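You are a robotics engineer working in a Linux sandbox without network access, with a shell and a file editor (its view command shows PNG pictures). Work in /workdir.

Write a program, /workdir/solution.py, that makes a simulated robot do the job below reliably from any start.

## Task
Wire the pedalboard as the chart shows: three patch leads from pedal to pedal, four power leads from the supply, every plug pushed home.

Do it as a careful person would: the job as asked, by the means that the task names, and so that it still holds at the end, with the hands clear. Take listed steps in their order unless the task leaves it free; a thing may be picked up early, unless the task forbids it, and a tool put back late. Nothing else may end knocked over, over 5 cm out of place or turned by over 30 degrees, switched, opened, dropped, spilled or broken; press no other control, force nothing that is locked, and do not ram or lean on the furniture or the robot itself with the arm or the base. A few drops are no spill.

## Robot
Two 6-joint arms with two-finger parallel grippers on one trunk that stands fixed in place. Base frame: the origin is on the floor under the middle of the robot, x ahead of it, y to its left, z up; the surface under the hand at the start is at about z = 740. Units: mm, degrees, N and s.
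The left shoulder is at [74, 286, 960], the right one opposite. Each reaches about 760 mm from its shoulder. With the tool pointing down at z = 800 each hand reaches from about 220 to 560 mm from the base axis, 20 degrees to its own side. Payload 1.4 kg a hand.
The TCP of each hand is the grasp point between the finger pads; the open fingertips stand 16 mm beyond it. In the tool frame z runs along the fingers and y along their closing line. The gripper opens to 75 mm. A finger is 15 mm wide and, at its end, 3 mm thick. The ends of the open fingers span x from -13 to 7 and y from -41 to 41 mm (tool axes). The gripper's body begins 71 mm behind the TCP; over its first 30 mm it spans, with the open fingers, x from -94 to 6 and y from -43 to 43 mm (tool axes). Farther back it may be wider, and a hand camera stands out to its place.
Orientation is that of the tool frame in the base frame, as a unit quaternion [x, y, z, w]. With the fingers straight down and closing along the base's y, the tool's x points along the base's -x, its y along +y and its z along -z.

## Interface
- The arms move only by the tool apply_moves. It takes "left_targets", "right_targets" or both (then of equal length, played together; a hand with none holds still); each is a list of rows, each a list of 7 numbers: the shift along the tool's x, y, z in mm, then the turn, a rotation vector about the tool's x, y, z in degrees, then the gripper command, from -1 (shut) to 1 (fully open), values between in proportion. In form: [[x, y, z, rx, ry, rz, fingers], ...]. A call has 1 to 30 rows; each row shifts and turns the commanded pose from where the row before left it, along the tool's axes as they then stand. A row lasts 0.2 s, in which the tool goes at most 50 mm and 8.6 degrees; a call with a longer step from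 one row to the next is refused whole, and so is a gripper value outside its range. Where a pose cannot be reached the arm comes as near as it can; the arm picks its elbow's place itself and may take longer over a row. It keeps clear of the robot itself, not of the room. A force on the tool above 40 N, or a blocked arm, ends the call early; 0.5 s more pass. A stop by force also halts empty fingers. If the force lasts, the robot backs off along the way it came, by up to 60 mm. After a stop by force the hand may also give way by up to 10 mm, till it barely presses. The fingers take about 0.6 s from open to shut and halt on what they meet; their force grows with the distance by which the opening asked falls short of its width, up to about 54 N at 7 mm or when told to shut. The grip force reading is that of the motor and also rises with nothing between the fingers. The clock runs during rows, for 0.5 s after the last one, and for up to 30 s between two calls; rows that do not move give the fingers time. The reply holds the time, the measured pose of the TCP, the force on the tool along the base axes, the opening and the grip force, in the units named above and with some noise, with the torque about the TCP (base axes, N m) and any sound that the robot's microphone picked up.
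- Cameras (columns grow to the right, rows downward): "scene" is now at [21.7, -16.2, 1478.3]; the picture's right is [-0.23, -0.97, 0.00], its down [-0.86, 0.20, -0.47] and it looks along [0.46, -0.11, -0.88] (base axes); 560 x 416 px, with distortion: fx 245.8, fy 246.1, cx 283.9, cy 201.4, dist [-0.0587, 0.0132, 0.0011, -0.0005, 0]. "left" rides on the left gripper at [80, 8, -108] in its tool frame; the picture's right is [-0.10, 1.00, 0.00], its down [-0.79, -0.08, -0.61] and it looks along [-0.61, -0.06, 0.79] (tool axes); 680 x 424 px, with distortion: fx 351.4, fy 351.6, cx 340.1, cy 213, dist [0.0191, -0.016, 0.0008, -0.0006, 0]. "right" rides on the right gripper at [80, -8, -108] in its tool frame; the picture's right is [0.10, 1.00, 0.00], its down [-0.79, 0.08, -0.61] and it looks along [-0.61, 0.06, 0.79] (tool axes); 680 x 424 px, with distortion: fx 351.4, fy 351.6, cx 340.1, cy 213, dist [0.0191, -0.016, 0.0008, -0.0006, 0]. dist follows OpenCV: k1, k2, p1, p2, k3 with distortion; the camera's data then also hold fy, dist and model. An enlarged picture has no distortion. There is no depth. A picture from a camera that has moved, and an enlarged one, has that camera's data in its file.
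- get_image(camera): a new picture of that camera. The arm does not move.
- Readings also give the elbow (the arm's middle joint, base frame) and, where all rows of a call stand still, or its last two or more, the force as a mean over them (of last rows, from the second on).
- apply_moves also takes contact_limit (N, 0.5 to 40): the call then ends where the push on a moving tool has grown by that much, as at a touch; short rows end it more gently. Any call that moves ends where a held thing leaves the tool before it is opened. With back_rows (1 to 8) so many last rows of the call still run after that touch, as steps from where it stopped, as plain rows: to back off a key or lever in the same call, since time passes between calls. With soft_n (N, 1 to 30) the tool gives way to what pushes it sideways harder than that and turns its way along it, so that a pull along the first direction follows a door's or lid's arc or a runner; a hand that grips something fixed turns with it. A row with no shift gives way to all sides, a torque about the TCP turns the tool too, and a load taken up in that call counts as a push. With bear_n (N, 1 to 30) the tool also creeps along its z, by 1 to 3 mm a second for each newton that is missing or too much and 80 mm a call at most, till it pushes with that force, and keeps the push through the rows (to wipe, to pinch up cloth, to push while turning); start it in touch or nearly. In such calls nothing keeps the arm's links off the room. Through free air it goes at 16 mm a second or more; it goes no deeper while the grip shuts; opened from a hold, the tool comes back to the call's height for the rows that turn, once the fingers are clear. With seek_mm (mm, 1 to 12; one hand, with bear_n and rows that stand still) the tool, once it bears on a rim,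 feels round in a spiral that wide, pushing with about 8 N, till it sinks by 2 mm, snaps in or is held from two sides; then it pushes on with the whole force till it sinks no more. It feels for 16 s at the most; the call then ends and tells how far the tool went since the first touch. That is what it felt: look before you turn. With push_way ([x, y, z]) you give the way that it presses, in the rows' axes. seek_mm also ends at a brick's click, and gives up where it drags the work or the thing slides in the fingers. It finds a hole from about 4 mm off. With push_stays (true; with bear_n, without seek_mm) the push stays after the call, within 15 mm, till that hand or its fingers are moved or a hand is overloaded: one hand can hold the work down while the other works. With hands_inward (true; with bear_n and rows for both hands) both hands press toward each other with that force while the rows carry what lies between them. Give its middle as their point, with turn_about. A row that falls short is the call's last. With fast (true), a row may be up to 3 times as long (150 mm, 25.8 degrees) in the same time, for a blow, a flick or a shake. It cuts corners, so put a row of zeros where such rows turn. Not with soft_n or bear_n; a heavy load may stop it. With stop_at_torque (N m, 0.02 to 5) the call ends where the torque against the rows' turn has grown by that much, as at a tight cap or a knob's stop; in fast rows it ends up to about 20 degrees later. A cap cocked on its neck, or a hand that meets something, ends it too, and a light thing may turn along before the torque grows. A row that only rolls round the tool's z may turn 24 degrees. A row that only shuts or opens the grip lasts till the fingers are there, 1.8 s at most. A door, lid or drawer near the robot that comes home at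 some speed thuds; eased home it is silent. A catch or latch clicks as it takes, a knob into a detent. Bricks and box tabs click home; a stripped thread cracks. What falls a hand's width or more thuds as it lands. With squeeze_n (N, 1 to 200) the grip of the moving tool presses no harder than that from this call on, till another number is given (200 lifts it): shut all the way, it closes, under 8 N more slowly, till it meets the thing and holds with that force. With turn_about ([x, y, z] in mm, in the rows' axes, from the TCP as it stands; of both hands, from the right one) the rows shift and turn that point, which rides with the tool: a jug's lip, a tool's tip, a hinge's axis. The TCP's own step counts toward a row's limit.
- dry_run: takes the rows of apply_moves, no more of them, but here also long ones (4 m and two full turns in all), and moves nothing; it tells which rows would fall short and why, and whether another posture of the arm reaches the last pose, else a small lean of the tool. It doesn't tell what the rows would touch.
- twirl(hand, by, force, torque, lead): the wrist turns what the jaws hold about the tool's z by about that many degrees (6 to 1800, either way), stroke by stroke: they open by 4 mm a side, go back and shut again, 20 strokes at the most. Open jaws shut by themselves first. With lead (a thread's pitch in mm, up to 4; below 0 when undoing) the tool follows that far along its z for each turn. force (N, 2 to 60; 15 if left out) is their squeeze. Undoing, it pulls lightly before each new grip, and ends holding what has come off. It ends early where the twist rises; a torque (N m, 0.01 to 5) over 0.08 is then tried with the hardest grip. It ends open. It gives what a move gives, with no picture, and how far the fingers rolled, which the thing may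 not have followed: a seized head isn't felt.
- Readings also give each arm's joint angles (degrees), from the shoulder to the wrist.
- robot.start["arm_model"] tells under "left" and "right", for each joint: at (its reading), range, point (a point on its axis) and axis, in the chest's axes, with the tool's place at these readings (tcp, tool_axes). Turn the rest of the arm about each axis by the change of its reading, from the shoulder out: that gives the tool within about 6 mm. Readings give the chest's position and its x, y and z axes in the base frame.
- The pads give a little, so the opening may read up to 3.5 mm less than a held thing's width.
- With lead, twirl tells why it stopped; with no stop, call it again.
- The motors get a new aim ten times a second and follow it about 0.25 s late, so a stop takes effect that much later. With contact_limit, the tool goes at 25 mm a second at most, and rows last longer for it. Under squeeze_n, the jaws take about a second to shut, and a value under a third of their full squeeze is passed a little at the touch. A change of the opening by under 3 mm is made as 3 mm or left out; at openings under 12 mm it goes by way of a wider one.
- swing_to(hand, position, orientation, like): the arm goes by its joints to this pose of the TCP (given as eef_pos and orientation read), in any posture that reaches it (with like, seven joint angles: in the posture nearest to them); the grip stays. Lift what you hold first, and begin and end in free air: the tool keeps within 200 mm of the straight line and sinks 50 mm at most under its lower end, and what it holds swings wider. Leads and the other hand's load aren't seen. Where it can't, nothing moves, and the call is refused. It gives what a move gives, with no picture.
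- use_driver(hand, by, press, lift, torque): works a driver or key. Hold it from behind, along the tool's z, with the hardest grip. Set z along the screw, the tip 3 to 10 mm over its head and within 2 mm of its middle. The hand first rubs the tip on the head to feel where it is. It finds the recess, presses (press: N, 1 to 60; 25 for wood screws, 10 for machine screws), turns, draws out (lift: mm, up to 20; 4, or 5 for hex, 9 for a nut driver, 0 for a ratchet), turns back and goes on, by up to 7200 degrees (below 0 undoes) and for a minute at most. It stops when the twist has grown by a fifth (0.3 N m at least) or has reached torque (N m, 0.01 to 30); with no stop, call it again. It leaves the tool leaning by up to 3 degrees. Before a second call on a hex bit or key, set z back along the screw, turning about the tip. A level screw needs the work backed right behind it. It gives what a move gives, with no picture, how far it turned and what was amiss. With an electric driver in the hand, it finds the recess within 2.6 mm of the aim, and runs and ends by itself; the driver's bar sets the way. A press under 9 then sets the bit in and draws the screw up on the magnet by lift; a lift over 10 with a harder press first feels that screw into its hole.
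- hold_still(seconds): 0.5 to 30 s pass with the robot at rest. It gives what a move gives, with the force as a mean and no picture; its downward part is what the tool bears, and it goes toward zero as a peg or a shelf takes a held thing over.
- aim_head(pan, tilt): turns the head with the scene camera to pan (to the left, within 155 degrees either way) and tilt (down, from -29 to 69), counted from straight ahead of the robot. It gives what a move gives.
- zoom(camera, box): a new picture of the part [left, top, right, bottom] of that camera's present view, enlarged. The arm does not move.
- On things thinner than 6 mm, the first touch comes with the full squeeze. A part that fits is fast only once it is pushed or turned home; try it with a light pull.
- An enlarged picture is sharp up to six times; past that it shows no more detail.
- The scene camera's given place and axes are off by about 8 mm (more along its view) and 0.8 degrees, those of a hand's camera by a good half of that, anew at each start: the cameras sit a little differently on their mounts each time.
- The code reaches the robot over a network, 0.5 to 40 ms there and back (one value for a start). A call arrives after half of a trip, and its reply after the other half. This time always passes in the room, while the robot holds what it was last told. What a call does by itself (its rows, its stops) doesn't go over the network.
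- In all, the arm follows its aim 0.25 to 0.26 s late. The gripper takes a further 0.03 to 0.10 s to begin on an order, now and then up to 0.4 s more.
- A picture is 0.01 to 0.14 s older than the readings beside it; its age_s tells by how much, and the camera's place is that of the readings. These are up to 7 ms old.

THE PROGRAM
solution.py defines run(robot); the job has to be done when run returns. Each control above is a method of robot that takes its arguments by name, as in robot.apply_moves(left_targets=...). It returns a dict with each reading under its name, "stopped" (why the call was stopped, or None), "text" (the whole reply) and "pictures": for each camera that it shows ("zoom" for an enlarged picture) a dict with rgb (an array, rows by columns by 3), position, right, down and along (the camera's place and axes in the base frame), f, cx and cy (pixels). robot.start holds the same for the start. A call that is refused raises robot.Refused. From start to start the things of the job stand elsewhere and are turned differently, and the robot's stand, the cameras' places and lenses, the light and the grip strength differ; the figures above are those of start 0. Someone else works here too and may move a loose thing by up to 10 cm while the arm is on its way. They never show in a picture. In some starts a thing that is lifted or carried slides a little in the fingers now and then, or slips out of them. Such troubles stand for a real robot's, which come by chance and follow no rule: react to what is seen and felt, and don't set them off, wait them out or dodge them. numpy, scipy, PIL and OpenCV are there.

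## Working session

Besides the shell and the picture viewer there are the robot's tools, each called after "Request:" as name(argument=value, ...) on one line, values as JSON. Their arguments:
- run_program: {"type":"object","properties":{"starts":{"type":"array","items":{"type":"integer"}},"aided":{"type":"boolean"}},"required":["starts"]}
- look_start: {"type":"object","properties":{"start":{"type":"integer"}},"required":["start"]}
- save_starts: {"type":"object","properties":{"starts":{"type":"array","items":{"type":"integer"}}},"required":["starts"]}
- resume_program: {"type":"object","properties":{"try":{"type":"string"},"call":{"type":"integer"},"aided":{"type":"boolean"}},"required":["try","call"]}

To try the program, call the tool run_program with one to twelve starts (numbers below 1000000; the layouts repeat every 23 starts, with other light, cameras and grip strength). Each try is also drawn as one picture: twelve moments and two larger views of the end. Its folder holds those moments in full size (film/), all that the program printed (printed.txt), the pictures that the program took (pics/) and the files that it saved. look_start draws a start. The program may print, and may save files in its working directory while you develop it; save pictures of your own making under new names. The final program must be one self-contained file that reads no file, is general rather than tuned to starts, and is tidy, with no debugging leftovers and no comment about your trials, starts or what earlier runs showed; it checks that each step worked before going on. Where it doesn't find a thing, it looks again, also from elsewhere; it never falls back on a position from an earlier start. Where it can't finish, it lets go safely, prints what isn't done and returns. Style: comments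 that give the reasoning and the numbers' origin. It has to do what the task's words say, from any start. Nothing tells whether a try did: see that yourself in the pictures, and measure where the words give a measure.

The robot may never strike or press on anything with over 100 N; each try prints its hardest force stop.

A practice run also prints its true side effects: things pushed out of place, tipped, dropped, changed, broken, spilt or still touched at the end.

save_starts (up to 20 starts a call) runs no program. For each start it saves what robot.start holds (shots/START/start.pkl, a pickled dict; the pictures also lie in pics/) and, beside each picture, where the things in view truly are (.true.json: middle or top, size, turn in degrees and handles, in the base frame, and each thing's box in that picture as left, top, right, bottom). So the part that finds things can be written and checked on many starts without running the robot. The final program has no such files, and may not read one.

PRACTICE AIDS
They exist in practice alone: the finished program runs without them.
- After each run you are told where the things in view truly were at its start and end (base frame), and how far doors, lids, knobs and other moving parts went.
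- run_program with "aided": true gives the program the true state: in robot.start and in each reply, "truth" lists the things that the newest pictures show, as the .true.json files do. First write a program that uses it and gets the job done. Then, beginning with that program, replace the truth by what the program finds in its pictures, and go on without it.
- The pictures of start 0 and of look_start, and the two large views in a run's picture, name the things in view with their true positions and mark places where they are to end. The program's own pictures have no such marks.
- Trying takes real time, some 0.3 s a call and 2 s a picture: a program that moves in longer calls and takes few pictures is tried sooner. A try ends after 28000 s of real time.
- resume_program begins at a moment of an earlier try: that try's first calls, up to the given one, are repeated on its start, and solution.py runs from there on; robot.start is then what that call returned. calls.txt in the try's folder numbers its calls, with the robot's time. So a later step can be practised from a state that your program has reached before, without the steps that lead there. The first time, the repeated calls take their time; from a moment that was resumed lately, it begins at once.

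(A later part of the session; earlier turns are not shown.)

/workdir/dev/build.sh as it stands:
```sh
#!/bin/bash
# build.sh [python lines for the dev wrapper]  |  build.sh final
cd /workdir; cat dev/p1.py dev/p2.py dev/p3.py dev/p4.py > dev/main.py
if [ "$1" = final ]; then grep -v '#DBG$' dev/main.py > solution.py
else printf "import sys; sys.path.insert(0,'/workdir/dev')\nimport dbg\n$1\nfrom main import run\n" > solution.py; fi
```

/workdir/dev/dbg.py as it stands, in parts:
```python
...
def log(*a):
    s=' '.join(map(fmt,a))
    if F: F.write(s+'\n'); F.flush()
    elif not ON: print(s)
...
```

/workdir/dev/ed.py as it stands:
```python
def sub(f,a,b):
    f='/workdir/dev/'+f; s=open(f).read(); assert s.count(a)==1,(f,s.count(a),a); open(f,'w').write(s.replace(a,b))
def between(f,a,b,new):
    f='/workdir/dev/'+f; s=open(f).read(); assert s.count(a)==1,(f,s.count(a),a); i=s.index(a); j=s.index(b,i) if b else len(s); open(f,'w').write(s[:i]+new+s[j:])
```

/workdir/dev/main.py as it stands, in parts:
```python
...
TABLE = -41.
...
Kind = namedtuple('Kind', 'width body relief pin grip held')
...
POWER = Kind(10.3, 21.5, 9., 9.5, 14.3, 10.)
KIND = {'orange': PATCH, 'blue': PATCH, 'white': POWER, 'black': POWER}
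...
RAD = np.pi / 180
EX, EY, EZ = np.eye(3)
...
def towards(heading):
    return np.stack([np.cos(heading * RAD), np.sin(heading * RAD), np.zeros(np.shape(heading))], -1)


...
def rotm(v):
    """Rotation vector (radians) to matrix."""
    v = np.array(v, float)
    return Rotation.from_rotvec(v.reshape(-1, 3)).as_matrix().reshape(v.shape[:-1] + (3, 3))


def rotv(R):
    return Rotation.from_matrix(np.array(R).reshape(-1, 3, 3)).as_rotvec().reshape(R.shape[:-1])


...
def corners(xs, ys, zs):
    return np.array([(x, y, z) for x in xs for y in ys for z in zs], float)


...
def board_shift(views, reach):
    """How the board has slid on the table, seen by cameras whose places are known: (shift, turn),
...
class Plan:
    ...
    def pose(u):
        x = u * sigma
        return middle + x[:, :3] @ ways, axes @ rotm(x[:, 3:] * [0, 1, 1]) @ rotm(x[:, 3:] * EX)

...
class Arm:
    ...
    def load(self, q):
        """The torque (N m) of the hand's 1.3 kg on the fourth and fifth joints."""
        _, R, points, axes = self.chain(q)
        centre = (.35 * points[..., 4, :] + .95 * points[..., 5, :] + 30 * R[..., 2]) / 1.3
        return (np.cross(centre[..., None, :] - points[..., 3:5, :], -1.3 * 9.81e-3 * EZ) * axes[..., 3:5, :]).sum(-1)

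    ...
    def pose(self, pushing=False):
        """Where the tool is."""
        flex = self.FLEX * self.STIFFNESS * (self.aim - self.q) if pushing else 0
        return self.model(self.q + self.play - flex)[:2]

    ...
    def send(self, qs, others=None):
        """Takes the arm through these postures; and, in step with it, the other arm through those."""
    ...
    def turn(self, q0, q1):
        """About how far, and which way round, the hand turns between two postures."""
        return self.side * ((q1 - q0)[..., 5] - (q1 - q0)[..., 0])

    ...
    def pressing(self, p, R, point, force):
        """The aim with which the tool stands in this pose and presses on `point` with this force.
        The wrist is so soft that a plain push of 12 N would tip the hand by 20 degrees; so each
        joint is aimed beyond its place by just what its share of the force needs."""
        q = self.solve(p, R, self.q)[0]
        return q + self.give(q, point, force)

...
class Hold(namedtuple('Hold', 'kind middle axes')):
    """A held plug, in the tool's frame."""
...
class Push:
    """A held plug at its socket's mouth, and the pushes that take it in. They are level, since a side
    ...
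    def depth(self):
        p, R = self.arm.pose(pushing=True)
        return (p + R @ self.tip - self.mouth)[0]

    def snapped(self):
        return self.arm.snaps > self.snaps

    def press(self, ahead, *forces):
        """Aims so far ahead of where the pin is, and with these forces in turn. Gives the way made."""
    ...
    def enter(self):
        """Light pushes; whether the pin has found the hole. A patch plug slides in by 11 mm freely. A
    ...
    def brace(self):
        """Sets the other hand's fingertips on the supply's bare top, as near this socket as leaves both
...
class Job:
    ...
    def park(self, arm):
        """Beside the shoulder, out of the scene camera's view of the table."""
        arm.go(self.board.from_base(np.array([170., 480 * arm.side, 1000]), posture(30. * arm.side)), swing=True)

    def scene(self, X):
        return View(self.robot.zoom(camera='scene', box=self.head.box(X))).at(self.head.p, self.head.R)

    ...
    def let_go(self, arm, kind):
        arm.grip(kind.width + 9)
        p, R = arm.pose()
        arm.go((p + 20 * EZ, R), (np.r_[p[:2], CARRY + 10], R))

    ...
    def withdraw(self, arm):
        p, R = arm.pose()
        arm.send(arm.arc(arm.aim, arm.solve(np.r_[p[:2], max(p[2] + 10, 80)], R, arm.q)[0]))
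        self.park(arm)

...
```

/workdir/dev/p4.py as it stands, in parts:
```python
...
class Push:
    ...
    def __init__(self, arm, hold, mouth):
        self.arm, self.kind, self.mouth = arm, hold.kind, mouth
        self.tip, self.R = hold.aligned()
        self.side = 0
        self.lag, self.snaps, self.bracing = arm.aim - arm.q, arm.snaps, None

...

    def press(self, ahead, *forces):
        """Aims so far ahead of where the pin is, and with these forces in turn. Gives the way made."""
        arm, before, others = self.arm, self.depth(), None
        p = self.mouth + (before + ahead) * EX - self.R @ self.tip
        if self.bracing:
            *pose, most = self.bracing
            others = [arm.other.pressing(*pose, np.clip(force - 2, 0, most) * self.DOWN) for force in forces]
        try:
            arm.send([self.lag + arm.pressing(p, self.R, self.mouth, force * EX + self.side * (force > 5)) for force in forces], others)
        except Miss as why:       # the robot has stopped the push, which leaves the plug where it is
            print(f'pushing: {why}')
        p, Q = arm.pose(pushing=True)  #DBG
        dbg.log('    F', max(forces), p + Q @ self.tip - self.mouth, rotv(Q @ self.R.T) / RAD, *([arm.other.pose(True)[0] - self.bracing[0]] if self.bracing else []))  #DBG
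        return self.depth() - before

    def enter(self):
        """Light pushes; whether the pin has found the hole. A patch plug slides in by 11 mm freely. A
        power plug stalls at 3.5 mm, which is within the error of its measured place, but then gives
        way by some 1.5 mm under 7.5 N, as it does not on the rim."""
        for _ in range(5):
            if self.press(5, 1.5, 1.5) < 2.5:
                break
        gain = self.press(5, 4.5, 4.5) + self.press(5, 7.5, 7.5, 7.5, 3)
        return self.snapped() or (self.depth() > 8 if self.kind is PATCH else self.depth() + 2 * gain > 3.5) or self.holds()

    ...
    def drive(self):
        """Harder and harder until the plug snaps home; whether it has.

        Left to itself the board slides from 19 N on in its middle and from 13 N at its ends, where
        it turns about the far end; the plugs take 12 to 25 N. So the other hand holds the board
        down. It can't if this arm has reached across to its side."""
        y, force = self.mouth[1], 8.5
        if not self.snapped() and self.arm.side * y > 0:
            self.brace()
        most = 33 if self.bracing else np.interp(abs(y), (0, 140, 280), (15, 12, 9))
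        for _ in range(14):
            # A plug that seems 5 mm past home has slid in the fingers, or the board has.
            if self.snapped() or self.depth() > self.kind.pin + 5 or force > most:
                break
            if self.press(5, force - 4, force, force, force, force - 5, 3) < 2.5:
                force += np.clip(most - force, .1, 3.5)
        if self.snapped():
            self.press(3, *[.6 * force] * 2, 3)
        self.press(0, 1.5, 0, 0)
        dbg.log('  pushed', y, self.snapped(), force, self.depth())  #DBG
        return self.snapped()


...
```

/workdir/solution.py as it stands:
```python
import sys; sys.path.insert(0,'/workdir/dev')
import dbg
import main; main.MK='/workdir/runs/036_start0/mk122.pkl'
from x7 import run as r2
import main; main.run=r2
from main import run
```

```bash
cd /workdir/dev && cat > x7.py <<'EOF'
import numpy as np, pickle, dbg, cv2
from main import *
import main
Kind.__new__.__defaults__=(0,)
def pulse(self,force,side,ang,n=8,ahead=5):
    arm=self.arm; before=self.depth()
    tipat=self.mouth+(before+ahead)*EX
    qs=[];fs=[]
    ph=np.arange(n)*2*np.pi/4
    seq=[(force,0,0)]+[(force,np.cos(a),np.sin(a)) for a in ph]+[(force*.6,0,0),(np.sign(force)*3,0,0)]
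    for f,c,s in seq:
        Q=rotm(np.array([0,s,c])*ang*RAD)
        piv=self.mouth+before/2*EX
        p=piv+Q@(tipat-self.R@self.tip-piv)
        qs.append(self.lag+arm.pressing(p,Q@self.R,self.mouth,np.array([f,side*c,side*s]))); fs.append(abs(f))
    *pose,most=self.bracing
    others=[arm.other.pressing(*pose,np.clip(f-2,0,most)*self.DOWN) for f in fs]
    try: arm.send(qs,others)
    except Miss as e: dbg.log('stop')
    return self.depth()
def run(robot):
    job,arm,hold,target,socket=dbg.load(robot,main.MK)
    L,R=job.arms; L.other,R.other=R,L
    hold=Hold(KIND['orange'] if hold.kind[0]>12 else POWER,*hold[1:])
    push=Push(arm,hold,target)
    print('enter',push.enter(),push.depth())
    push.brace()
    for side,ang in main.TRIALS:
        push.snaps=arm.snaps; out=[]
        for force in (10,11.5,13,14.5,16,17.5,19,20.5,22):
            out.append('%.1f:%.1f'%(force,pulse(push,force,side,ang)))
            if push.snapped(): break
        print(side,ang,*out,push.snapped())
        home=push.depth(); out=[]
        for force in (6,8,10,12,14,16,18):
            d=pulse(push,-force,2,1,4,-5); out.append('%.1f:%.1f'%(force,d))
            if d<home-main.BACK: break
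        push.press(0,0,0); print('   pull',*out)
        if push.depth()<2:
            push.enter()
    print(board_shift([job.scene(corners((-40, 160), (-330, 330), (TABLE, 30)))], 15))
    job.withdraw(arm.other); job.let_go(arm,hold.kind); job.park(arm)
EOF
./build.sh "import main; main.MK='/workdir/runs/036_start0/mk122.pkl'; main.BACK=9; main.TRIALS=((0,2),(3,0),(3,2),(0,0),(0,3.5),(5,0))\nfrom x7 import run as r2\nimport main; main.run=r2"
```

```text
(no output)
```

Request:
resume_program(try="036_start0", call=122)

```text
start 0: the program ran to its end; ended at 519 s after 130 calls; force stops 0; side effects: none; picture: runs/041_start0/film.png
truly, at the start (base frame, mm): orange patch lead middle [298.0, 83.0, 743.0]; orange patch plug middle [319.0, 184.0, 746.0], turned -54.0 degrees; orange patch plug middle [281.0, -19.0, 747.0], turned 136.0 degrees; orange patch lead middle [313.0, -253.0, 743.0]; orange patch plug middle [321.0, -151.0, 746.0], turned -164.0 degrees; orange patch plug middle [305.0, -356.0, 746.0], turned -164.0 degrees; blue patch lead middle [276.0, 11.0, 743.0]; blue patch plug middle [274.0, 193.0, 746.0], turned 168.0 degrees; blue patch plug middle [278.0, -166.0, 746.0], turned -165.0 degrees; black power lead middle [356.0, 87.0, 742.0]; black power plug middle [372.0, 238.0, 745.0], turned -176.0 degrees; black power plug middle [340.0, -64.0, 745.0], turned -176.0 degrees; white power lead middle [441.0, -301.0, 742.0]; white power plug middle [442.0, -192.0, 745.0], turned -167.0 degrees; white power plug middle [440.0, -410.0, 745.0], turned -169.0 degrees; white power lead middle [459.0, 19.0, 742.0]
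truly, at the end (base frame, mm): orange patch lead middle [438.0, 76.0, 775.0]; orange patch plug middle [501.0, 96.0, 781.0], turned 83.0 degrees; orange patch plug middle [504.0, 52.0, 781.0], turned -89.0 degrees; orange patch lead middle [424.0, -324.0, 765.0]; orange patch plug middle [327.0, -301.0, 747.0], turned 13.0 degrees; orange patch plug middle [526.0, -327.0, 781.0], turned 45.0 degrees; blue patch lead middle [275.0, 11.0, 743.0]; blue patch plug middle [274.0, 193.0, 746.0], turned -180.0 degrees; blue patch plug middle [278.0, -166.0, 746.0], turned -179.0 degrees; black power lead middle [356.0, 87.0, 742.0]; black power plug middle [372.0, 238.0, 745.0], turned -176.0 degrees; black power plug middle [340.0, -64.0, 745.0], turned -176.0 degrees; white power lead middle [441.0, -301.0, 742.0]; white power plug middle [442.0, -192.0, 745.0], turned -167.0 degrees; white power plug middle [440.0, -410.0, 745.0], turned -169.0 degrees; white power lead middle [459.0, 19.0, 742.0]
enter True 12.943907538998545
0 2 10.0:19.8 11.5:21.4 13.0:22.8 14.5:24.0 16.0:27.2 17.5:31.6 True
   pull 6.0:31.0 8.0:31.0 10.0:30.8 12.0:31.0 14.0:28.5 16.0:28.1 18.0:25.9
3 0 10.0:25.8 11.5:26.0 13.0:26.0 14.5:26.4 16.0:26.9 17.5:29.9 19.0:30.4 20.5:31.7 22.0:31.9 False
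   pull 6.0:31.8 8.0:31.9 10.0:31.5 12.0:31.4 14.0:30.9 16.0:29.7 18.0:27.5
3 2 10.0:27.9 11.5:28.4 13.0:31.7 14.5:32.2 16.0:32.1 17.5:32.7 19.0:32.9 20.5:33.0 22.0:36.8 False
   pull 6.0:36.4 8.0:36.5 10.0:36.1 12.0:34.5 14.0:34.6 16.0:33.6 18.0:30.7
0 0 10.0:31.0 11.5:30.9 13.0:31.1 14.5:31.1 16.0:33.2 17.5:34.1 19.0:34.2 20.5:34.1 22.0:34.3 False
   pull 6.0:33.8 8.0:33.8 10.0:33.9 12.0:33.8 14.0:33.5 16.0:32.9 18.0:29.1
0 3.5 10.0:30.2 11.5:31.8 13.0:33.0 14.5:33.4 16.0:33.7 17.5:33.8 19.0:35.2 20.5:35.7 22.0:39.5 False
   pull 6.0:39.4 8.0:38.8 10.0:38.0 12.0:36.7 14.0:35.4 16.0:34.9 18.0:33.4
5 0 10.0:33.4 11.5:33.3 13.0:33.3 14.5:33.5 16.0:34.7 17.5:36.4 19.0:36.9 20.5:40.2 22.0:45.4 False
   pull 6.0:45.3 8.0:45.2 10.0:45.2 12.0:44.5 14.0:43.0 16.0:42.4 18.0:39.6
(array([ 4.8, -1.5,  0. ]), 0.9625746447082068)
```

```bash
cd /workdir/dev && python - <<'EOF'
from ed import *
sub('p4.py',"        self.side = 0\n","")
between('p4.py',"    def press(self, ahead","    def enter(",'''    def press(self, ahead, *forces):
        """Aims so far ahead of where the pin is, and with these forces in turn. Gives the way made.
        A firm push wiggles the plug by 2 degrees and 2.5 N, which saves a quarter of the force."""
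        arm, before, aims, others = self.arm, self.depth(), [], None
        for i, force in enumerate(forces):
            y, z, _ = towards(90. * i) * (force == max(forces) >= 9)
            R = rotm([0, 2 * z * RAD, 2 * y * RAD]) @ self.R
            aims.append(self.lag + arm.pressing(self.mouth + (before + ahead) * EX - R @ self.tip, R, self.mouth, [force, 2.5 * y, 2.5 * z]))
        if self.bracing:
            *pose, most = self.bracing
            others = [arm.other.pressing(*pose, np.clip(force - 2, 0, most) * self.DOWN) for force in forces]
        try:
            arm.send(aims, others)
        except Miss:      # the robot has stopped the push, which leaves the plug where it is
            pass
        p, Q = arm.pose(pushing=True)  #DBG
        dbg.log('    F', max(forces), p + Q @ self.tip - self.mouth, rotv(Q @ self.R.T) / RAD, *([arm.other.pose(True)[0] - self.bracing[0]] if self.bracing else []))  #DBG
        return self.depth() - before

''')
between('p4.py',"        y, force = self.mouth[1], 8.5","        self.press(0, 1.5, 0, 0)",'''        y = self.mouth[1]
        if not self.snapped() and self.arm.side * y > 0:
            self.brace()
        most = 28 if self.bracing else np.interp(abs(y), (0, 140, 280), (15.5, 12, 9))
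        force = min(10.5, most)
        for _ in range(12):
            # A plug that seems 5 mm past home has slid in the fingers, or the board has.
            if self.snapped() or self.depth() > self.kind.pin + 5 or force > most:
                break
            if self.press(5, force - 4, *[force] * 8, .6 * force, 3) < 2.5 and not self.snapped():
                force += np.clip(most - force, .1, 2.5)
        if self.snapped() and self.depth() < self.kind.pin + 2:      # it snaps 2 mm short of home
            self.press(3, .5 * force, *[.75 * force] * 4, 3)
''')
EOF
./build.sh "dbg.STOP=30"
```

```text
(no output)
```

Request:
run_program(starts=[0,1])

```text
start 0: the program ran to its end; ended at 1185 s after 769 calls; force stops 2, the hardest at 40 N; side effects: none; picture: runs/042_start0/film.png
truly, at the start (base frame, mm): orange patch lead middle [298.0, 83.0, 743.0]; orange patch plug middle [319.0, 184.0, 746.0], turned -54.0 degrees; orange patch plug middle [281.0, -19.0, 747.0], turned 136.0 degrees; orange patch lead middle [313.0, -253.0, 743.0]; orange patch plug middle [321.0, -151.0, 746.0], turned -164.0 degrees; orange patch plug middle [305.0, -356.0, 746.0], turned -164.0 degrees; blue patch lead middle [276.0, 11.0, 743.0]; blue patch plug middle [274.0, 193.0, 746.0], turned 168.0 degrees; blue patch plug middle [278.0, -166.0, 746.0], turned -165.0 degrees; black power lead middle [356.0, 87.0, 742.0]; black power plug middle [372.0, 238.0, 745.0], turned -176.0 degrees; black power plug middle [340.0, -64.0, 745.0], turned -176.0 degrees; white power lead middle [441.0, -301.0, 742.0]; white power plug middle [442.0, -192.0, 745.0], turned -167.0 degrees; white power plug middle [440.0, -410.0, 745.0], turned -169.0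 degrees; white power lead middle [459.0, 19.0, 742.0]
truly, at the end (base frame, mm): orange patch lead middle [435.0, 76.0, 775.0]; orange patch plug middle [498.0, 96.0, 781.0], turned 85.0 degrees; orange patch plug middle [501.0, 51.0, 781.0], turned -88.0 degrees; orange patch lead middle [457.0, -301.0, 774.0]; orange patch plug middle [519.0, -284.0, 781.0], turned -74.0 degrees; orange patch plug middle [523.0, -328.0, 781.0], turned 104.0 degrees; blue patch lead middle [466.0, -124.0, 773.0]; blue patch plug middle [504.0, -10.0, 781.0], turned -72.0 degrees; blue patch plug middle [517.0, -222.0, 781.0], turned 104.0 degrees; black power lead middle [431.0, 32.0, 766.0]; black power plug middle [500.0, -71.0, 781.0], turned 91.0 degrees; black power plug middle [488.0, 126.0, 781.0], turned -118.0 degrees; white power lead middle [447.0, -37.0, 776.0]; white power plug middle [495.0, 20.0, 781.0], turned -87.0 degrees; white power plug middle [503.0, -101.0, 781.0], turned 123.0 degrees; white power lead middle [454.0, -192.0, 774.0]
Once more, for the fingers closed at 0.0 mm, not on the plug alone
All seven leads are in.
calls 769 real 2551

start 1: the program ran to its end; ended at 1093 s after 730 calls; force stops 1, the hardest at 40 N; side effects: none; picture: runs/042_start1/film.png
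truly, at the start (base frame, mm): orange patch lead middle [296.0, 222.0, 743.0]; orange patch plug middle [300.0, 325.0, 746.0], turned -161.0 degrees; orange patch plug middle [292.0, 119.0, 746.0], turned -161.0 degrees; orange patch lead middle [312.0, -95.0, 743.0]; orange patch plug middle [326.0, 8.0, 746.0], turned -167.0 degrees; orange patch plug middle [299.0, -197.0, 746.0], turned -167.0 degrees; blue patch lead middle [229.0, -35.0, 743.0]; blue patch plug middle [231.0, 144.0, 746.0], turned -163.0 degrees; blue patch plug middle [227.0, -215.0, 746.0], turned -162.0 degrees; black power lead middle [373.0, 163.0, 742.0]; black power plug middle [381.0, 314.0, 745.0], turned -173.0 degrees; black power plug middle [369.0, 10.0, 745.0], turned -172.0 degrees; white power lead middle [362.0, -177.0, 742.0]; white power plug middle [352.0, -68.0, 745.0], turned -161.0 degrees; white power plug middle [373.0, -285.0, 745.0], turned -163.0 degrees; white power lead middle [409.0, 225.0, 742.0]
truly, at the end (base frame, mm): orange patch lead middle [395.0, 194.0, 775.0]; orange patch plug middle [458.0, 215.0, 781.0], turned 75.0 degrees; orange patch plug middle [462.0, 171.0, 781.0], turned -84.0 degrees; orange patch lead middle [431.0, -183.0, 774.0]; orange patch plug middle [497.0, -207.0, 781.0], turned -70.0 degrees; orange patch plug middle [494.0, -163.0, 781.0], turned 97.0 degrees; blue patch lead middle [393.0, 4.0, 766.0]; blue patch plug middle [468.0, 109.0, 781.0], turned -84.0 degrees; blue patch plug middle [488.0, -101.0, 781.0], turned -85.0 degrees; black power lead middle [396.0, 149.0, 764.0]; black power plug middle [448.0, 245.0, 781.0], turned -29.0 degrees; black power plug middle [466.0, 48.0, 781.0], turned -85.0 degrees;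 white power lead middle [424.0, -72.0, 778.0]; white power plug middle [484.0, -133.0, 781.0], turned -32.0 degrees; white power plug middle [472.0, -12.0, 781.0], turned 96.0 degrees; white power lead middle [413.0, 82.0, 775.0]
Once more, for stopped in row 1 (right hand): the force on the tool passed its limit at 40 N (the readings are from after the stop); the commanded pose is now the measured one
All seven leads are in.
calls 730 real 2021
```

View /workdir/runs/042_start0/film.png

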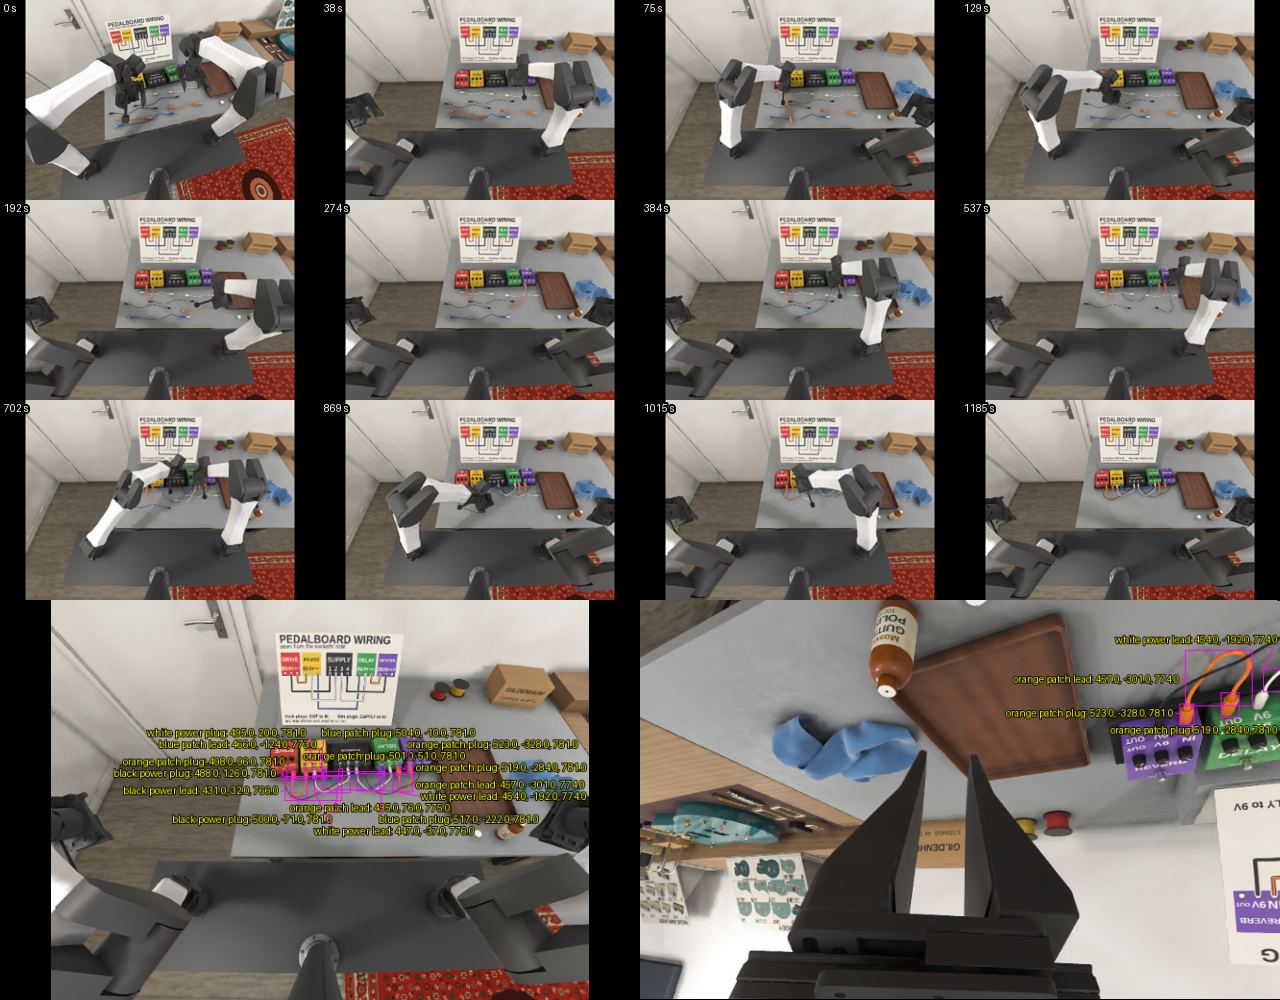

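```bash
cd /workdir/runs; grep -E "== round|pushed|  !|MISS|^ step|caught|brace|seat " 042_start0/log.txt | cut -c1-170; tail -1 042_start0/log.txt
```

```text
== round 1 call 27 t 48.00 real 43.15
 step 8.00 orange [-179.1 299.3] 74.17 left (0.00 0.00 20.00 0.00) [0.0 0.0] DRIVE OUT (6 [-72.0 302.0] [-192.9 206.2] -142.00)
  brace 22.73 50.00 25.00 0.00 give 0.62 apart 131.42 q [19.8 55.0 60.9 42.1 74.0 -28.9] 0.62
  ! (heard: snap)
  pushed 212.73 True 10.50 32.38
== round 2 call 67 t 107.50 real 144.01
 step 2.47 orange [-193.1 193.9] -168.72 left (16.00 0.00 20.00 0.00) [0.0 0.0] PHASE IN 
  brace -21.44 10.00 15.00 0.00 give 0.42 apart 137.65 q [17.1 62.6 45.2 57.0 88.4 5.8] 0.42
  ! (heard: snap)
  pushed 168.56 True 10.50 32.93
== round 3 call 110 t 173.10 real 258.20
 step 9.87 orange [-216.0 -221.6] -96.45 right (0.00 0.00 30.00 0.00) [0.0 0.0] REVERB IN (0 [-120.0 -215.2] [-180.8 -142.2] 142.00)
  brace -21.94 10.00 55.00 0.00 give 1.04 apart 150.50 q [46.8 70.7 44.6 19.9 121.2 30.3] 1.07
  ! (heard: snap)
  pushed -211.94 True 13.00 31.20
== round 4 call 155 t 248.80 real 400.84
 step 6.51 orange [-186.4 -163.9] 150.47 right (180.00 0.00 30.00 0.00) [0.0 0.0] None ([-153.9 -98.8 -23.8] -65.00)
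== round 5 call 173 t 274.20 real 437.06
 step 2.93 orange [-148.0 -111.9] 118.13 right (0.00 0.00 20.00 2.50) [0.0 0.0] DELAY OUT 
  brace 22.67 10.00 45.00 0.00 give 0.93 apart 147.16 q [42.0 67.3 45.4 30.9 113.5 31.1] 0.93
  ! (heard: snap)
  pushed -167.33 True 15.50 31.18
== round 6 call 217 t 350.70 real 583.01
 step 10.46 blue [-234.0 -29.4] -91.55 right (16.00 0.00 20.00 0.00) [0.0 0.0] DELAY IN (0 [-126.0 -80.5] [-201.3 168.5] 113.96)
  brace 48.00 0.00 45.00 0.00 give 0.86 apart 111.12 q [41.5 65.7 47.8 33.9 119.3 39.5] 0.86
  ! (heard: snap)
  pushed -106.12 True 15.50 31.52
== round 7 call 259 t 420.30 real 703.12
 step 2.52 blue [-225.4 128.5] 113.28 right (0.00 0.00 30.00 0.00) [0.0 0.0] PHASE OUT 
  ! (heard: snap)
  pushed 106.41 True 10.50 32.40
== round 8 call 298 t 472.40 real 789.18
 step 2.15 black [-124.5 -110.7] -91.87 right (0.00 0.00 30.00 0.00) [0.0 0.0] REVERB 9V (10 [-130.0 -116.5] [-196.6 -86.9] 95.29)
  brace -48.00 30.00 55.00 0.00 give 1.21 apart 166.62 q [44.8 69.1 49.3 10.7 104.0 15.2] 1.21
  ! (heard: snap)
  pushed -243.67 True 10.50 11.73
== round 9 call 345 t 542.70 real 897.38
 step 0.00 black [-174.0 -126.3] 59.68 right (0.00 0.00 30.00 0.00) [0.0 0.0] supply 4 
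  brace 48.00 50.00 55.00 0.00 give 1.25 apart 77.77 q [32.6 52.4 82.7 -6.5 77.6 -3.6] 1.36
  ! (stops so far: 1 stopped in row 9 (right hand): the arm was blocked (hand on something outside); the commanded pose is now the measured one)
  ! (stops so far: 2, the hardest at 40 N stopped in row 7 (right hand): the force on the tool passed its limit at 40 N (the readings are from after the stop); the comman
  ! (stops so far: 3, the hardest at 40 N stopped in row 8 (right hand): the force on the tool passed its limit at 40 N (the readings are from after the stop); the comman
  pushed -44.87 False 28.10 12.53
== round 10 call 394 t 618.20 real 1064.33
  seat supply 4 [-1.8 0.1 -0.5] [-2.4 0.1 0.0] [-1.6 2.2 0.4] 2.00
  brace 48.00 50.00 55.00 0.00 give 1.25 apart 77.38 q [32.6 52.9 81.8 -6.2 77.9 -3.4] 1.37
  ! (heard: snap)
  pushed -44.48 True 10.50 8.89
== round 11 call 413 t 653.40 real 1120.29
 step 4.80 white [-59.6 30.2] -96.21 right (16.00 0.00 30.00 0.00) [0.0 0.0] DELAY 9V (7 [-105.0 -23.6] [-165.6 -7.8] 119.05)
  brace 48.00 0.00 45.00 0.00 give 0.85 apart 142.10 q [41.4 66.9 45.5 35.2 119.5 39.8] 0.85
  ! (heard: snap)
  pushed -137.10 True 10.50 9.91
== round 12 call 458 t 721.10 real 1260.52
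 step 0.92 white [-111.7 11.5] 86.16 right (0.00 0.00 30.00 0.00) [10.0 0.0] supply 3 
  brace 48.00 0.00 15.00 40.00 give 0.83 apart 78.63 q [25.5 69.2 45.4 32.7 64.4 47.1] 1.89
  ! (heard: snap)
  pushed -17.55 True 15.50 11.72
== round 13 call 496 t 787.30 real 1510.75
 step 8.12 black [-170.5 61.6] -98.35 left (0.00 0.00 30.00 0.00) [0.0 0.0] DRIVE 9V (10 [-130.0 116.5] [-196.6 86.9] -95.29)
  brace 48.00 50.00 25.00 0.00 give 0.63 apart 135.85 q [22.3 58.0 55.2 44.5 74.6 -27.0] 0.63
  ! (heard: snap)
  pushed 242.43 True 18.00 5.98
== round 14 call 546 t 863.80 real 1686.30
 step 2.88 black [-193.8 101.4] -79.57 left (0.00 0.00 30.00 0.00) [0.0 0.0] supply 1 
MISS the fingers closed at 0.0 mm, not on the plug alone
== round 15 call 563 t 886.10 real 1716.07
 step 6.90 black [-199.4 93.1] -83.74 left (0.00 0.00 30.00 0.00) [0.0 0.0] supply 1 
  brace -48.00 0.00 15.00 20.00 give 0.46 apart 77.90 q [7.1 57.4 57.8 47.1 69.0 10.7] 1.06
  ! (heard: snap)
  ! (left hand out of reach, approached as far as the arm can: row 2 (row 2: the arm is stretched; short by 9.0 mm and 1.0 degrees))
  pushed 45.29 True 13.00 14.58
== round 16 call 603 t 942.60 real 1850.92
 step 16.52 white [-91.2 -290.8] -93.00 right (0.00 0.00 30.00 0.00) [0.0 0.0] supply 2 (4 [-105.0 43.3] [-178.8 70.7] 119.85)
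  ! (heard: snap)
  pushed 15.67 True 13.00 8.96
== round 17 call 645 t 995.20 real 1995.29
 step 6.29 white [-158.7 1.2] 94.38 right (0.00 0.00 30.00 0.00) [10.0 0.0] PHASE 9V 
  ! (heard: snap)
  pushed 137.87 True 10.50 9.80
== round 18 call 680 t 1040.40 real 2090.29
  seat DRIVE OUT [-0.6 1.3 -0.0] [-0.7 1.3 0.0] [2.4 0.4 -0.4] 2.37
  seat PHASE IN [0.5 0.6 -0.2] [0.2 0.7 0.0] [1.3 0.4 0.4] 2.04
  seat DRIVE 9V [-0.6 1.0 -0.8] [-1.6 0.8 0.0] [1.2 -1.3 0.8] 2.03
  seat PHASE OUT [-0.9 0.1 0.6] [-0.2 0.2 0.0] [-2.5 0.3 0.1] 2.12
  seat supply 1 [-0.1 -0.2 -0.2] [-0.4 -0.1 0.0] [1.7 -0.3 0.1] 2.02
  seat supply 2 [-0.6 -0.1 0.5] [-0.0 -0.4 0.0] [-1.1 -0.3 -0.0] 2.52
  seat PHASE 9V [-0.9 0.1 0.0] [-0.9 0.1 -0.0] [-0.1 -1.8 0.2] 2.32
  seat REVERB IN [-0.9 -0.3 0.1] [-0.8 -0.3 -0.0] [-1.3 0.5 0.3] 2.61
  seat DELAY OUT [-1.8 0.4 0.3] [-1.4 0.6 0.0] [-0.8 0.8 -0.3] 2.42
  seat REVERB 9V [-0.1 0.0 -0.4] [-0.6 0.1 0.0] [1.2 -0.5 -0.6] 2.02
  seat DELAY IN [-0.0 0.1 -0.8] [-1.0 0.2 0.0] [-0.5 0.1 -0.1] 2.17
  seat supply 4 [-0.9 0.1 -0.6] [-1.7 -0.1 0.0] [-1.0 -0.6 0.9] 1.81
  seat DELAY 9V [-0.8 -0.1 -0.2] [-1.0 -0.0 0.0] [0.9 0.3 -0.2] 2.57
  seat supply 3 [-2.1 0.2 -0.4] [-2.6 0.0 0.0] [-1.3 -0.5 0.1] 2.50
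== round 19 call 704 t 1064.70 real 2120.45
  seat supply 3 [-3.0 -0.3 0.4] [-2.6 -0.3 0.0] [-1.6 -0.1 -0.1] 2.79
  brace 48.00 0.00 15.00 40.00 give 0.83 apart 76.75 q [25.6 69.2 45.4 32.9 64.5 47.2] 1.98
  ! (stops so far: 4, the hardest at 40 N stopped in row 10 (right hand): the arm was blocked; the commanded pose is now the measured one)
  ! (stops so far: 5, the hardest at 40 N stopped in row 9 (right hand): the arm was blocked; the commanded pose is now the measured one)
  ! (stops so far: 6, the hardest at 40 N stopped in row 9 (right hand): the arm was blocked; the commanded pose is now the measured one)
  pushed -15.67 False 28.10 9.23
== round 20 call 736 t 1124.50 real 2383.21
  seat supply 3 [-1.3 0.5 0.2] [-1.0 0.5 -0.0] [0.5 0.1 0.4] 2.55
  brace 48.00 0.00 15.00 40.00 give 0.83 apart 76.05 q [25.6 69.2 45.4 32.9 64.5 47.2] 2.01
  ! (stops so far: 7, the hardest at 40 N stopped in row 8 (right hand): the arm was blocked; the commanded pose is now the measured one)
  ! (stops so far: 8, the hardest at 40 N stopped in row 9 (right hand): the arm was blocked; the commanded pose is now the measured one)
  ! (stops so far: 9, the hardest at 40 N stopped in row 9 (right hand): the arm was blocked; the commanded pose is now the measured one)
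  pushed -14.98 False 28.10 8.83
== round 21 call 769 t 1185.30 real 2550.74
END calls 769 t 1185.30 real 2550.74 cpu 66.93
```

```bash
cd /workdir/runs && f=042_start0/log.txt; for r in 9 10 12 13 15 19 20; do sed -n "/== round $r /,/== round $((r+1)) /p" $f | grep -E "== round|^    F|hold \[|target|grip|heard|stops so|hover|seat " | cut -c1-100; done
```

```text
== round 9 call 345 t 542.70 real 897.38
  hover [3.1 0.8 -1.2] [1.7 0.1 -0.9] z -0.86 [-13.3 -1.2 1.5] 2.40
  grip 9.40 [1.1 0.6 0.8]
  hold [-0.1 -0.3 0.6] [-4.0 -2.1 0.1] 1.75 at [8.7 -0.3 -12.3] 9.40
  target [-0.0 0.1 -0.2]
  hold [-0.6 0.8 0.1] [-2.7 0.8 0.1] 1.91 at [8.3 0.5 -12.4] 9.40
    F 1.50 [3.8 0.0 1.5] [-0.4 -0.3 0.1]
    F 1.50 [4.1 -0.4 1.2] [-0.6 0.4 0.1]
    F 4.50 [5.7 -0.6 1.4] [-0.6 0.4 0.1]
    F 7.50 [6.3 -0.6 1.1] [-0.8 0.7 0.1]
    F 10.50 [7.3 -0.3 0.7] [-0.7 0.2 0.5] [-5.7 0.2 2.4]
    F 13.00 [7.9 0.2 1.1] [-0.2 0.3 0.8] [-5.8 -0.8 3.3]
    F 15.50 [9.3 -1.2 1.1] [-0.5 -0.0 0.5] [-4.1 -5.9 2.1]
    F 18.00 [9.4 -1.1 0.3] [-0.6 1.3 -0.2] [-5.4 -4.3 1.8]
    F 20.50 [10.3 -2.0 1.0] [-0.7 0.3 -0.3] [-6.7 -2.0 2.1]
  ! (stops so far: 1 stopped in row 9 (right hand): the arm was blocked (hand on something outside);
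    F 23.00 [10.8 -1.8 0.8] [-0.9 0.9 -0.1] [-15.6 -13.5 2.7]
  ! (stops so far: 2, the hardest at 40 N stopped in row 7 (right hand): the force on the tool passe
    F 25.50 [10.7 -1.1 0.6] [-0.5 0.2 -0.0] [-19.3 -13.0 3.0]
  ! (stops so far: 3, the hardest at 40 N stopped in row 8 (right hand): the force on the tool passe
    F 28.00 [12.4 -1.0 1.1] [-0.3 -0.4 0.2] [-18.3 -12.9 2.6]
    F 1.50 [12.5 -0.5 1.4] [-0.2 -0.3 0.3] [-3.6 -4.4 2.3]
    F 0 [12.5 -0.4 1.3] [-0.2 -0.3 0.3] [-3.5 -4.3 2.3]
== round 10 call 394 t 618.20 real 1064.33
== round 10 call 394 t 618.20 real 1064.33
  target [-0.4 0.0 0.4]
  seat supply 4 [-1.8 0.1 -0.5] [-2.4 0.1 0.0] [-1.6 2.2 0.4] 2.00
  grip 8.80 [2.0 0.5 0.6]
  ! (heard: snap)
    F 10.50 [9.1 -1.5 0.2] [-0.3 -0.1 -0.3] [-2.0 0.9 3.1]
    F 7.88 [9.1 -0.8 -0.0] [-0.1 0.0 0.0] [-0.7 -0.1 2.4]
    F 1.50 [8.9 -1.2 -0.1] [-0.2 -0.1 -0.1] [0.1 -0.1 2.7]
== round 11 call 413 t 653.40 real 1120.29
== round 12 call 458 t 721.10 real 1260.52
  hover [2.1 1.6 1.8] [-0.6 -0.3 2.2] z 2.18 [-17.3 15.2 -4.2] 2.06
  grip 11.20 [0.8 -0.3 -0.1]
  hold [1.7 -1.4 2.6] [1.6 0.8 -0.6] 1.65 at [11.5 -1.4 -9.9] 11.20
  target [0.4 -2.6 0.1]
  hold [1.9 0.7 -0.4] [-0.7 -4.2 1.3] 1.86 at [12.8 -0.7 -10.5] 11.20
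    F 1.50 [4.5 2.6 1.4] [0.7 -0.8 0.2]
    F 1.50 [5.9 2.2 1.3] [0.1 0.3 0.1]
    F 4.50 [7.4 2.0 1.7] [0.1 0.3 0.2]
    F 7.50 [7.7 1.8 1.6] [-0.1 0.2 0.3]
    F 10.50 [10.8 1.2 3.4] [-0.6 -0.4 0.5] [1.0 1.5 10.1]
    F 10.50 [11.5 1.3 3.0] [-1.0 0.0 0.7] [0.2 1.4 2.5]
    F 13.00 [11.5 1.7 2.7] [-1.3 0.8 1.0] [0.1 1.1 3.1]
  ! (heard: snap)
    F 15.50 [11.9 1.9 3.0] [-1.1 0.3 1.0] [2.2 0.2 3.3]
    F 1.50 [11.7 1.6 2.8] [-0.9 0.1 0.7] [3.0 -0.2 3.5]
== round 13 call 496 t 787.30 real 1510.75
== round 13 call 496 t 787.30 real 1510.75
  hover [2.1 -0.5 -1.5] [10.1 0.4 -1.1] z -1.14 [0.3 0.3 -0.7] 2.39
  grip 8.80 [0.0 -1.5 0.2]
  hold [2.9 -0.6 2.3] [0.5 1.1 -0.6] 2.31 at [12.9 -0.6 -9.9] 8.80
  target [-0.2 -0.6 -0.1]
  hold [4.0 1.8 -1.3] [-0.7 -0.7 0.9] 1.93 at [16.2 1.2 -10.9] 8.80
    F 1.50 [-2.9 1.0 0.2] [0.5 0.9 0.1]
    F 4.50 [-0.6 2.2 0.9] [0.8 0.7 0.3]
    F 7.50 [0.3 2.5 0.6] [1.0 0.9 0.2]
    F 10.50 [2.6 2.3 -0.7] [0.6 0.9 0.3] [-7.0 -3.3 1.0]
    F 13.00 [3.6 3.5 -1.3] [1.1 0.8 0.5] [-2.3 -1.5 1.5]
    F 15.50 [3.3 2.1 -1.3] [0.4 1.2 0.3] [-2.6 -1.5 0.4]
  ! (heard: snap)
    F 18.00 [5.6 3.1 -0.3] [0.7 0.7 0.6] [-2.2 -1.5 1.2]
    F 13.50 [6.2 3.5 -0.2] [0.9 0.7 0.8] [-1.8 -1.0 1.6]
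    F 1.50 [6.0 3.8 -0.4] [1.0 0.7 0.7] [-0.1 0.0 2.0]
== round 14 call 546 t 863.80 real 1686.30
== round 15 call 563 t 886.10 real 1716.07
  hover [1.0 -0.3 -2.1] [3.3 -0.2 -1.7] z -1.72 [4.9 -0.0 2.1] 2.14
  grip 9.20 [1.5 0.7 1.7]
  hold [0.8 -0.7 1.4] [1.1 -1.3 -1.2] 2.13 at [9.2 -0.7 -12.4] 9.00
  target [0.1 0.3 1.0]
  hold [-1.2 0.5 0.3] [1.3 1.0 -0.4] 2.23 at [8.0 -0.2 -12.1] 9.00
    F 1.50 [2.3 -0.6 -0.1] [-0.1 0.1 -0.1]
    F 1.50 [2.4 -0.5 -0.3] [0.2 0.8 -0.4]
    F 4.50 [4.3 -1.0 -1.1] [-0.3 0.7 -0.3]
    F 7.50 [5.4 -1.2 0.1] [0.0 0.7 -0.4]
    F 10.50 [6.9 -0.7 -0.6] [0.3 0.8 -0.3] [-4.1 -1.9 2.0]
  ! (heard: snap)
    F 13.00 [10.8 -0.6 -0.6] [0.1 0.4 -0.1] [-3.2 -2.1 1.7]
    F 9.75 [11.4 1.3 -1.1] [1.6 1.8 -0.8] [-3.1 -2.2 1.6]
    F 1.50 [14.6 -3.3 5.4] [-1.1 -0.7 -0.3] [-2.3 -1.8 1.6]
== round 16 call 603 t 942.60 real 1850.92
== round 19 call 704 t 1064.70 real 2120.45
  target [-0.1 -0.4 0.1]
  seat supply 3 [-3.0 -0.3 0.4] [-2.6 -0.3 0.0] [-1.6 -0.1 -0.1] 2.79
  grip 8.80 [-2.0 -0.3 -3.0]
    F 10.50 [7.8 0.3 0.0] [0.2 0.7 0.8] [-0.6 3.1 3.5]
    F 13.00 [9.2 -1.0 0.2] [-0.1 0.3 0.5] [-0.3 3.0 2.8]
    F 15.50 [8.9 -0.2 -0.4] [-0.1 1.0 0.6] [0.1 3.1 2.6]
    F 18.00 [9.4 -0.8 -0.4] [-0.3 0.9 0.5] [-0.6 1.5 2.1]
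    F 20.50 [9.6 -1.5 -0.2] [-0.3 0.4 0.4] [-0.2 1.8 2.4]
  ! (stops so far: 4, the hardest at 40 N stopped in row 10 (right hand): the arm was blocked; the c
    F 23.00 [9.4 -0.7 -0.0] [-0.3 0.3 0.4] [-0.5 0.3 3.5]
  ! (stops so far: 5, the hardest at 40 N stopped in row 9 (right hand): the arm was blocked; the co
    F 25.50 [9.2 0.1 0.1] [0.3 1.4 -0.2] [-0.6 0.3 2.6]
  ! (stops so far: 6, the hardest at 40 N stopped in row 9 (right hand): the arm was blocked; the co
    F 28.00 [9.3 0.2 0.0] [0.6 1.3 -0.2] [-1.8 2.9 4.0]
    F 1.50 [9.2 -0.4 -0.3] [0.3 0.9 0.0] [0.1 1.8 2.8]
    F 0 [9.3 -0.5 -0.3] [0.3 0.8 0.0] [0.2 1.8 2.9]
== round 20 call 736 t 1124.50 real 2383.21
== round 20 call 736 t 1124.50 real 2383.21
  target [-0.2 0.8 0.1]
  seat supply 3 [-1.3 0.5 0.2] [-1.0 0.5 -0.0] [0.5 0.1 0.4] 2.55
  grip 8.80 [-0.4 -0.7 -0.1]
    F 10.50 [8.6 -0.6 0.4] [-0.4 0.7 0.2] [-2.0 2.6 2.8]
    F 13.00 [8.9 -0.4 0.2] [-0.3 0.6 -0.0] [-0.5 1.1 3.3]
    F 15.50 [9.0 -1.6 -0.3] [-0.5 0.3 -0.1] [-0.7 1.2 2.4]
    F 18.00 [8.7 -0.5 -0.2] [-0.5 1.0 0.4] [1.1 1.2 2.8]
    F 20.50 [9.3 -1.6 -0.7] [-0.5 0.0 0.2] [0.4 0.4 2.8]
  ! (stops so far: 7, the hardest at 40 N stopped in row 8 (right hand): the arm was blocked; the co
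    F 23.00 [9.3 -0.7 0.0] [-0.4 1.6 -0.3] [0.7 -1.2 3.2]
  ! (stops so far: 8, the hardest at 40 N stopped in row 9 (right hand): the arm was blocked; the co
    F 25.50 [9.2 -0.5 0.0] [0.6 0.5 -0.6] [2.1 -0.1 3.3]
  ! (stops so far: 9, the hardest at 40 N stopped in row 9 (right hand): the arm was blocked; the co
    F 28.00 [9.2 -0.2 -0.1] [0.7 0.6 -0.4] [0.6 0.1 3.2]
    F 1.50 [8.8 0.1 -0.1] [0.4 0.4 -0.3] [1.2 0.1 3.4]
    F 0 [8.8 0.1 -0.0] [0.3 0.4 -0.3] [1.2 0.1 3.4]
== round 21 call 769 t 1185.30 real 2550.74
```

```bash
cd /workdir/runs && grep -E "== round|pushed|  ! \(stop|  ! \(left|  ! \(right|MISS|^ step|caught|seat " 042_start1/log.txt | cut -c1-150; tail -1 042_start1/log.txt; grep -h lags 042_start[01]/log.txt | tr -d '()' | tr ' ' '\n' | grep -E '^[0-9]+$' | sort -n | uniq -c | tr '\n' ' '
```

```text
== round 1 call 27 t 51.80 real 45.34
 step 7.23 orange [-151.3 327.0] 81.46 left (0.00 0.00 30.00 0.00) [0.0 0.0] DRIVE OUT (0 [-98.4 250.3] [-186.0 186.3] -142.00)
  pushed 212.11 True 13.00 31.61
== round 2 call 69 t 118.60 real 153.75
 step 1.02 orange [-180.4 156.4] -146.32 left (0.00 0.00 20.00 0.00) [0.0 0.0] PHASE IN 
  pushed 168.05 True 15.50 33.15
== round 3 call 125 t 205.80 real 317.37
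 step 10.51 orange [-156.2 7.0] 76.31 right (0.00 0.00 30.00 0.00) [0.0 0.0] REVERB IN (3 [-72.0 -272.0] [-166.2 -150.7] 142.00)
  pushed -212.50 True 10.50 31.25
== round 4 call 168 t 269.00 real 429.81
 step 6.61 orange [-191.1 -242.9] -166.67 right (180.00 0.00 20.00 0.00) [0.0 0.0] None ([-180.8 -140.5 -23.8] -60.00)
== round 5 call 188 t 297.20 real 470.69
 step 1.81 orange [-174.3 -145.5] 135.38 right (-8.00 0.00 20.00 0.00) [0.0 0.0] DELAY OUT 
  pushed -168.48 True 13.00 32.25
== round 6 call 230 t 365.10 real 597.76
 step 13.20 blue [-271.7 -185.2] -96.54 right (0.00 -25.00 20.00 0.00) [0.0 0.0] DELAY IN (6 [-72.0 -196.0] [-233.2 79.8] 107.95)
  pushed -106.05 True 13.00 33.29
== round 7 call 270 t 425.30 real 694.81
 step 4.30 blue [-241.9 98.5] 101.86 right (0.00 -15.00 30.00 0.00) [0.0 0.0] PHASE OUT 
  pushed 106.03 False 12.95 23.59
== round 8 call 307 t 474.10 real 773.84
  seat PHASE OUT [-10.4 -0.2 0.2] [-10.3 -0.2 0.0] [-2.6 0.0 -0.4] 2.04
  pushed 105.62 True 15.50 29.72
== round 9 call 329 t 519.10 real 841.26
 step 4.07 black [-90.7 -249.1] -96.47 right (0.00 0.00 30.00 0.00) [0.0 0.0] REVERB 9V (10 [-130.0 -116.5] [-196.6 -86.9] 95.29)
  pushed -243.19 True 18.00 12.00
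== round 10 call 379 t 598.00 real 986.07
 step 0.03 black [-184.5 -136.6] 68.68 right (0.00 0.00 30.00 0.00) [0.0 0.0] supply 4 
  ! (stops so far: 1, the hardest at 40 N stopped in row 1 (right hand): the force on the tool passed its limit at 40 N (the readings are from after t
MISS stopped in row 1 (right hand): the force on the tool passed its limit at 40 N (the readings are from after the stop); the commanded pose is now t
== round 11 call 397 t 619.20 real 1011.09
 step 4.00 black [-184.8 -134.4] 72.91 right (0.00 0.00 30.00 0.00) [0.0 0.0] supply 4 
  pushed -45.00 True 18.00 12.67
== round 12 call 436 t 679.80 real 1146.72
 step 4.82 white [-135.0 -60.9] 89.39 right (0.00 0.00 30.00 0.00) [0.0 0.0] DELAY 9V (5 [-105.0 -80.3] [-178.9 -52.9] 120.10)
  pushed -137.20 True 10.50 7.26
== round 13 call 476 t 738.90 real 1256.79
 step 0.04 white [-180.1 -67.6] 110.89 right (0.00 0.00 30.00 0.00) [0.0 0.0] supply 3 
  pushed -14.76 True 15.50 9.76
== round 14 call 517 t 803.60 real 1392.08
 step 6.86 black [-71.0 318.7] 81.10 left (0.00 0.00 30.00 0.00) [0.0 0.0] DRIVE 9V (10 [-130.0 116.5] [-196.6 86.9] -95.29)
  pushed 243.72 True 15.50 13.76
== round 15 call 567 t 875.80 real 1554.72
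 step 3.30 black [-198.0 134.5] -86.45 left (0.00 0.00 30.00 0.00) [0.0 0.0] supply 1 
  pushed 44.16 True 10.50 12.92
== round 16 call 603 t 925.20 real 1659.39
 step 8.03 white [-23.6 333.2] 76.05 left (0.00 15.00 30.00 0.00) [0.0 0.0] PHASE 9V (4 [-105.0 108.7] [-178.8 81.3] -119.85)
  pushed 137.27 True 10.50 10.09
== round 17 call 648 t 985.80 real 1798.55
 step 7.50 white [-182.0 169.2] 110.22 left (180.00 0.00 30.00 0.00) [0.0 0.0] None ([-179.7 6.6 -23.8] 50.00)
== round 18 call 669 t 1015.50 real 1867.10
 step 0.01 white [-171.2 22.4] -134.94 left (0.00 0.00 30.00 0.00) [0.0 0.0] supply 2 
  pushed 14.20 True 10.50 12.72
== round 19 call 706 t 1069.70 real 1991.61
  seat DRIVE OUT [-0.4 0.5 -0.2] [-0.6 0.5 0.0] [1.1 0.4 -0.4] 2.46
  seat PHASE IN [-0.1 -0.2 -0.1] [-0.2 -0.1 0.0] [5.5 0.6 0.2] 1.97
  seat DRIVE 9V [0.3 0.3 -0.7] [-0.6 0.1 0.0] [-0.5 -0.8 0.7] 2.03
  seat PHASE OUT [-0.2 -0.3 0.4] [0.3 -0.2 0.0] [-1.0 0.4 0.3] 2.12
  seat supply 1 [-0.6 0.0 0.4] [-0.0 -0.1 0.0] [16.1 0.1 -0.8] 1.93
  seat PHASE 9V [-0.3 -0.1 0.2] [0.0 -0.0 -0.0] [6.2 -0.3 0.5] 2.37
  seat supply 2 [-0.3 -0.2 0.7] [0.7 -0.6 0.0] [0.6 1.2 -0.5] 2.47
  seat REVERB IN [-1.3 -0.6 0.2] [-1.1 -0.6 -0.0] [-1.6 0.7 0.3] 2.45
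  seat DELAY OUT [-0.4 -0.2 0.4] [0.2 0.0 -0.0] [-3.5 0.9 -0.2] 2.14
  seat REVERB 9V [0.4 -0.4 -0.6] [-0.4 -0.3 0.0] [0.7 -0.0 -0.4] 1.96
  seat DELAY IN [-0.6 0.4 0.4] [-0.0 0.3 0.0] [-6.6 0.8 -0.4] 2.04
  seat supply 4 [-0.5 -0.2 0.0] [-0.5 -0.2 0.0] [-3.7 -0.1 0.8] 1.87
  seat DELAY 9V [-0.9 0.1 0.7] [0.0 -0.2 0.0] [-0.4 0.4 -0.5] 2.46
  seat supply 3 [-2.0 -0.8 1.5] [0.1 0.1 0.0] [-3.3 0.6 0.5] 2.22
== round 20 call 730 t 1093.20 real 2021.46
END calls 730 t 1093.20 real 2021.46 cpu 69.63
      1 0      25 1      58 2      76 3      60 4      27 5       8 6       3 7       1 8       1 9       1 14 
```

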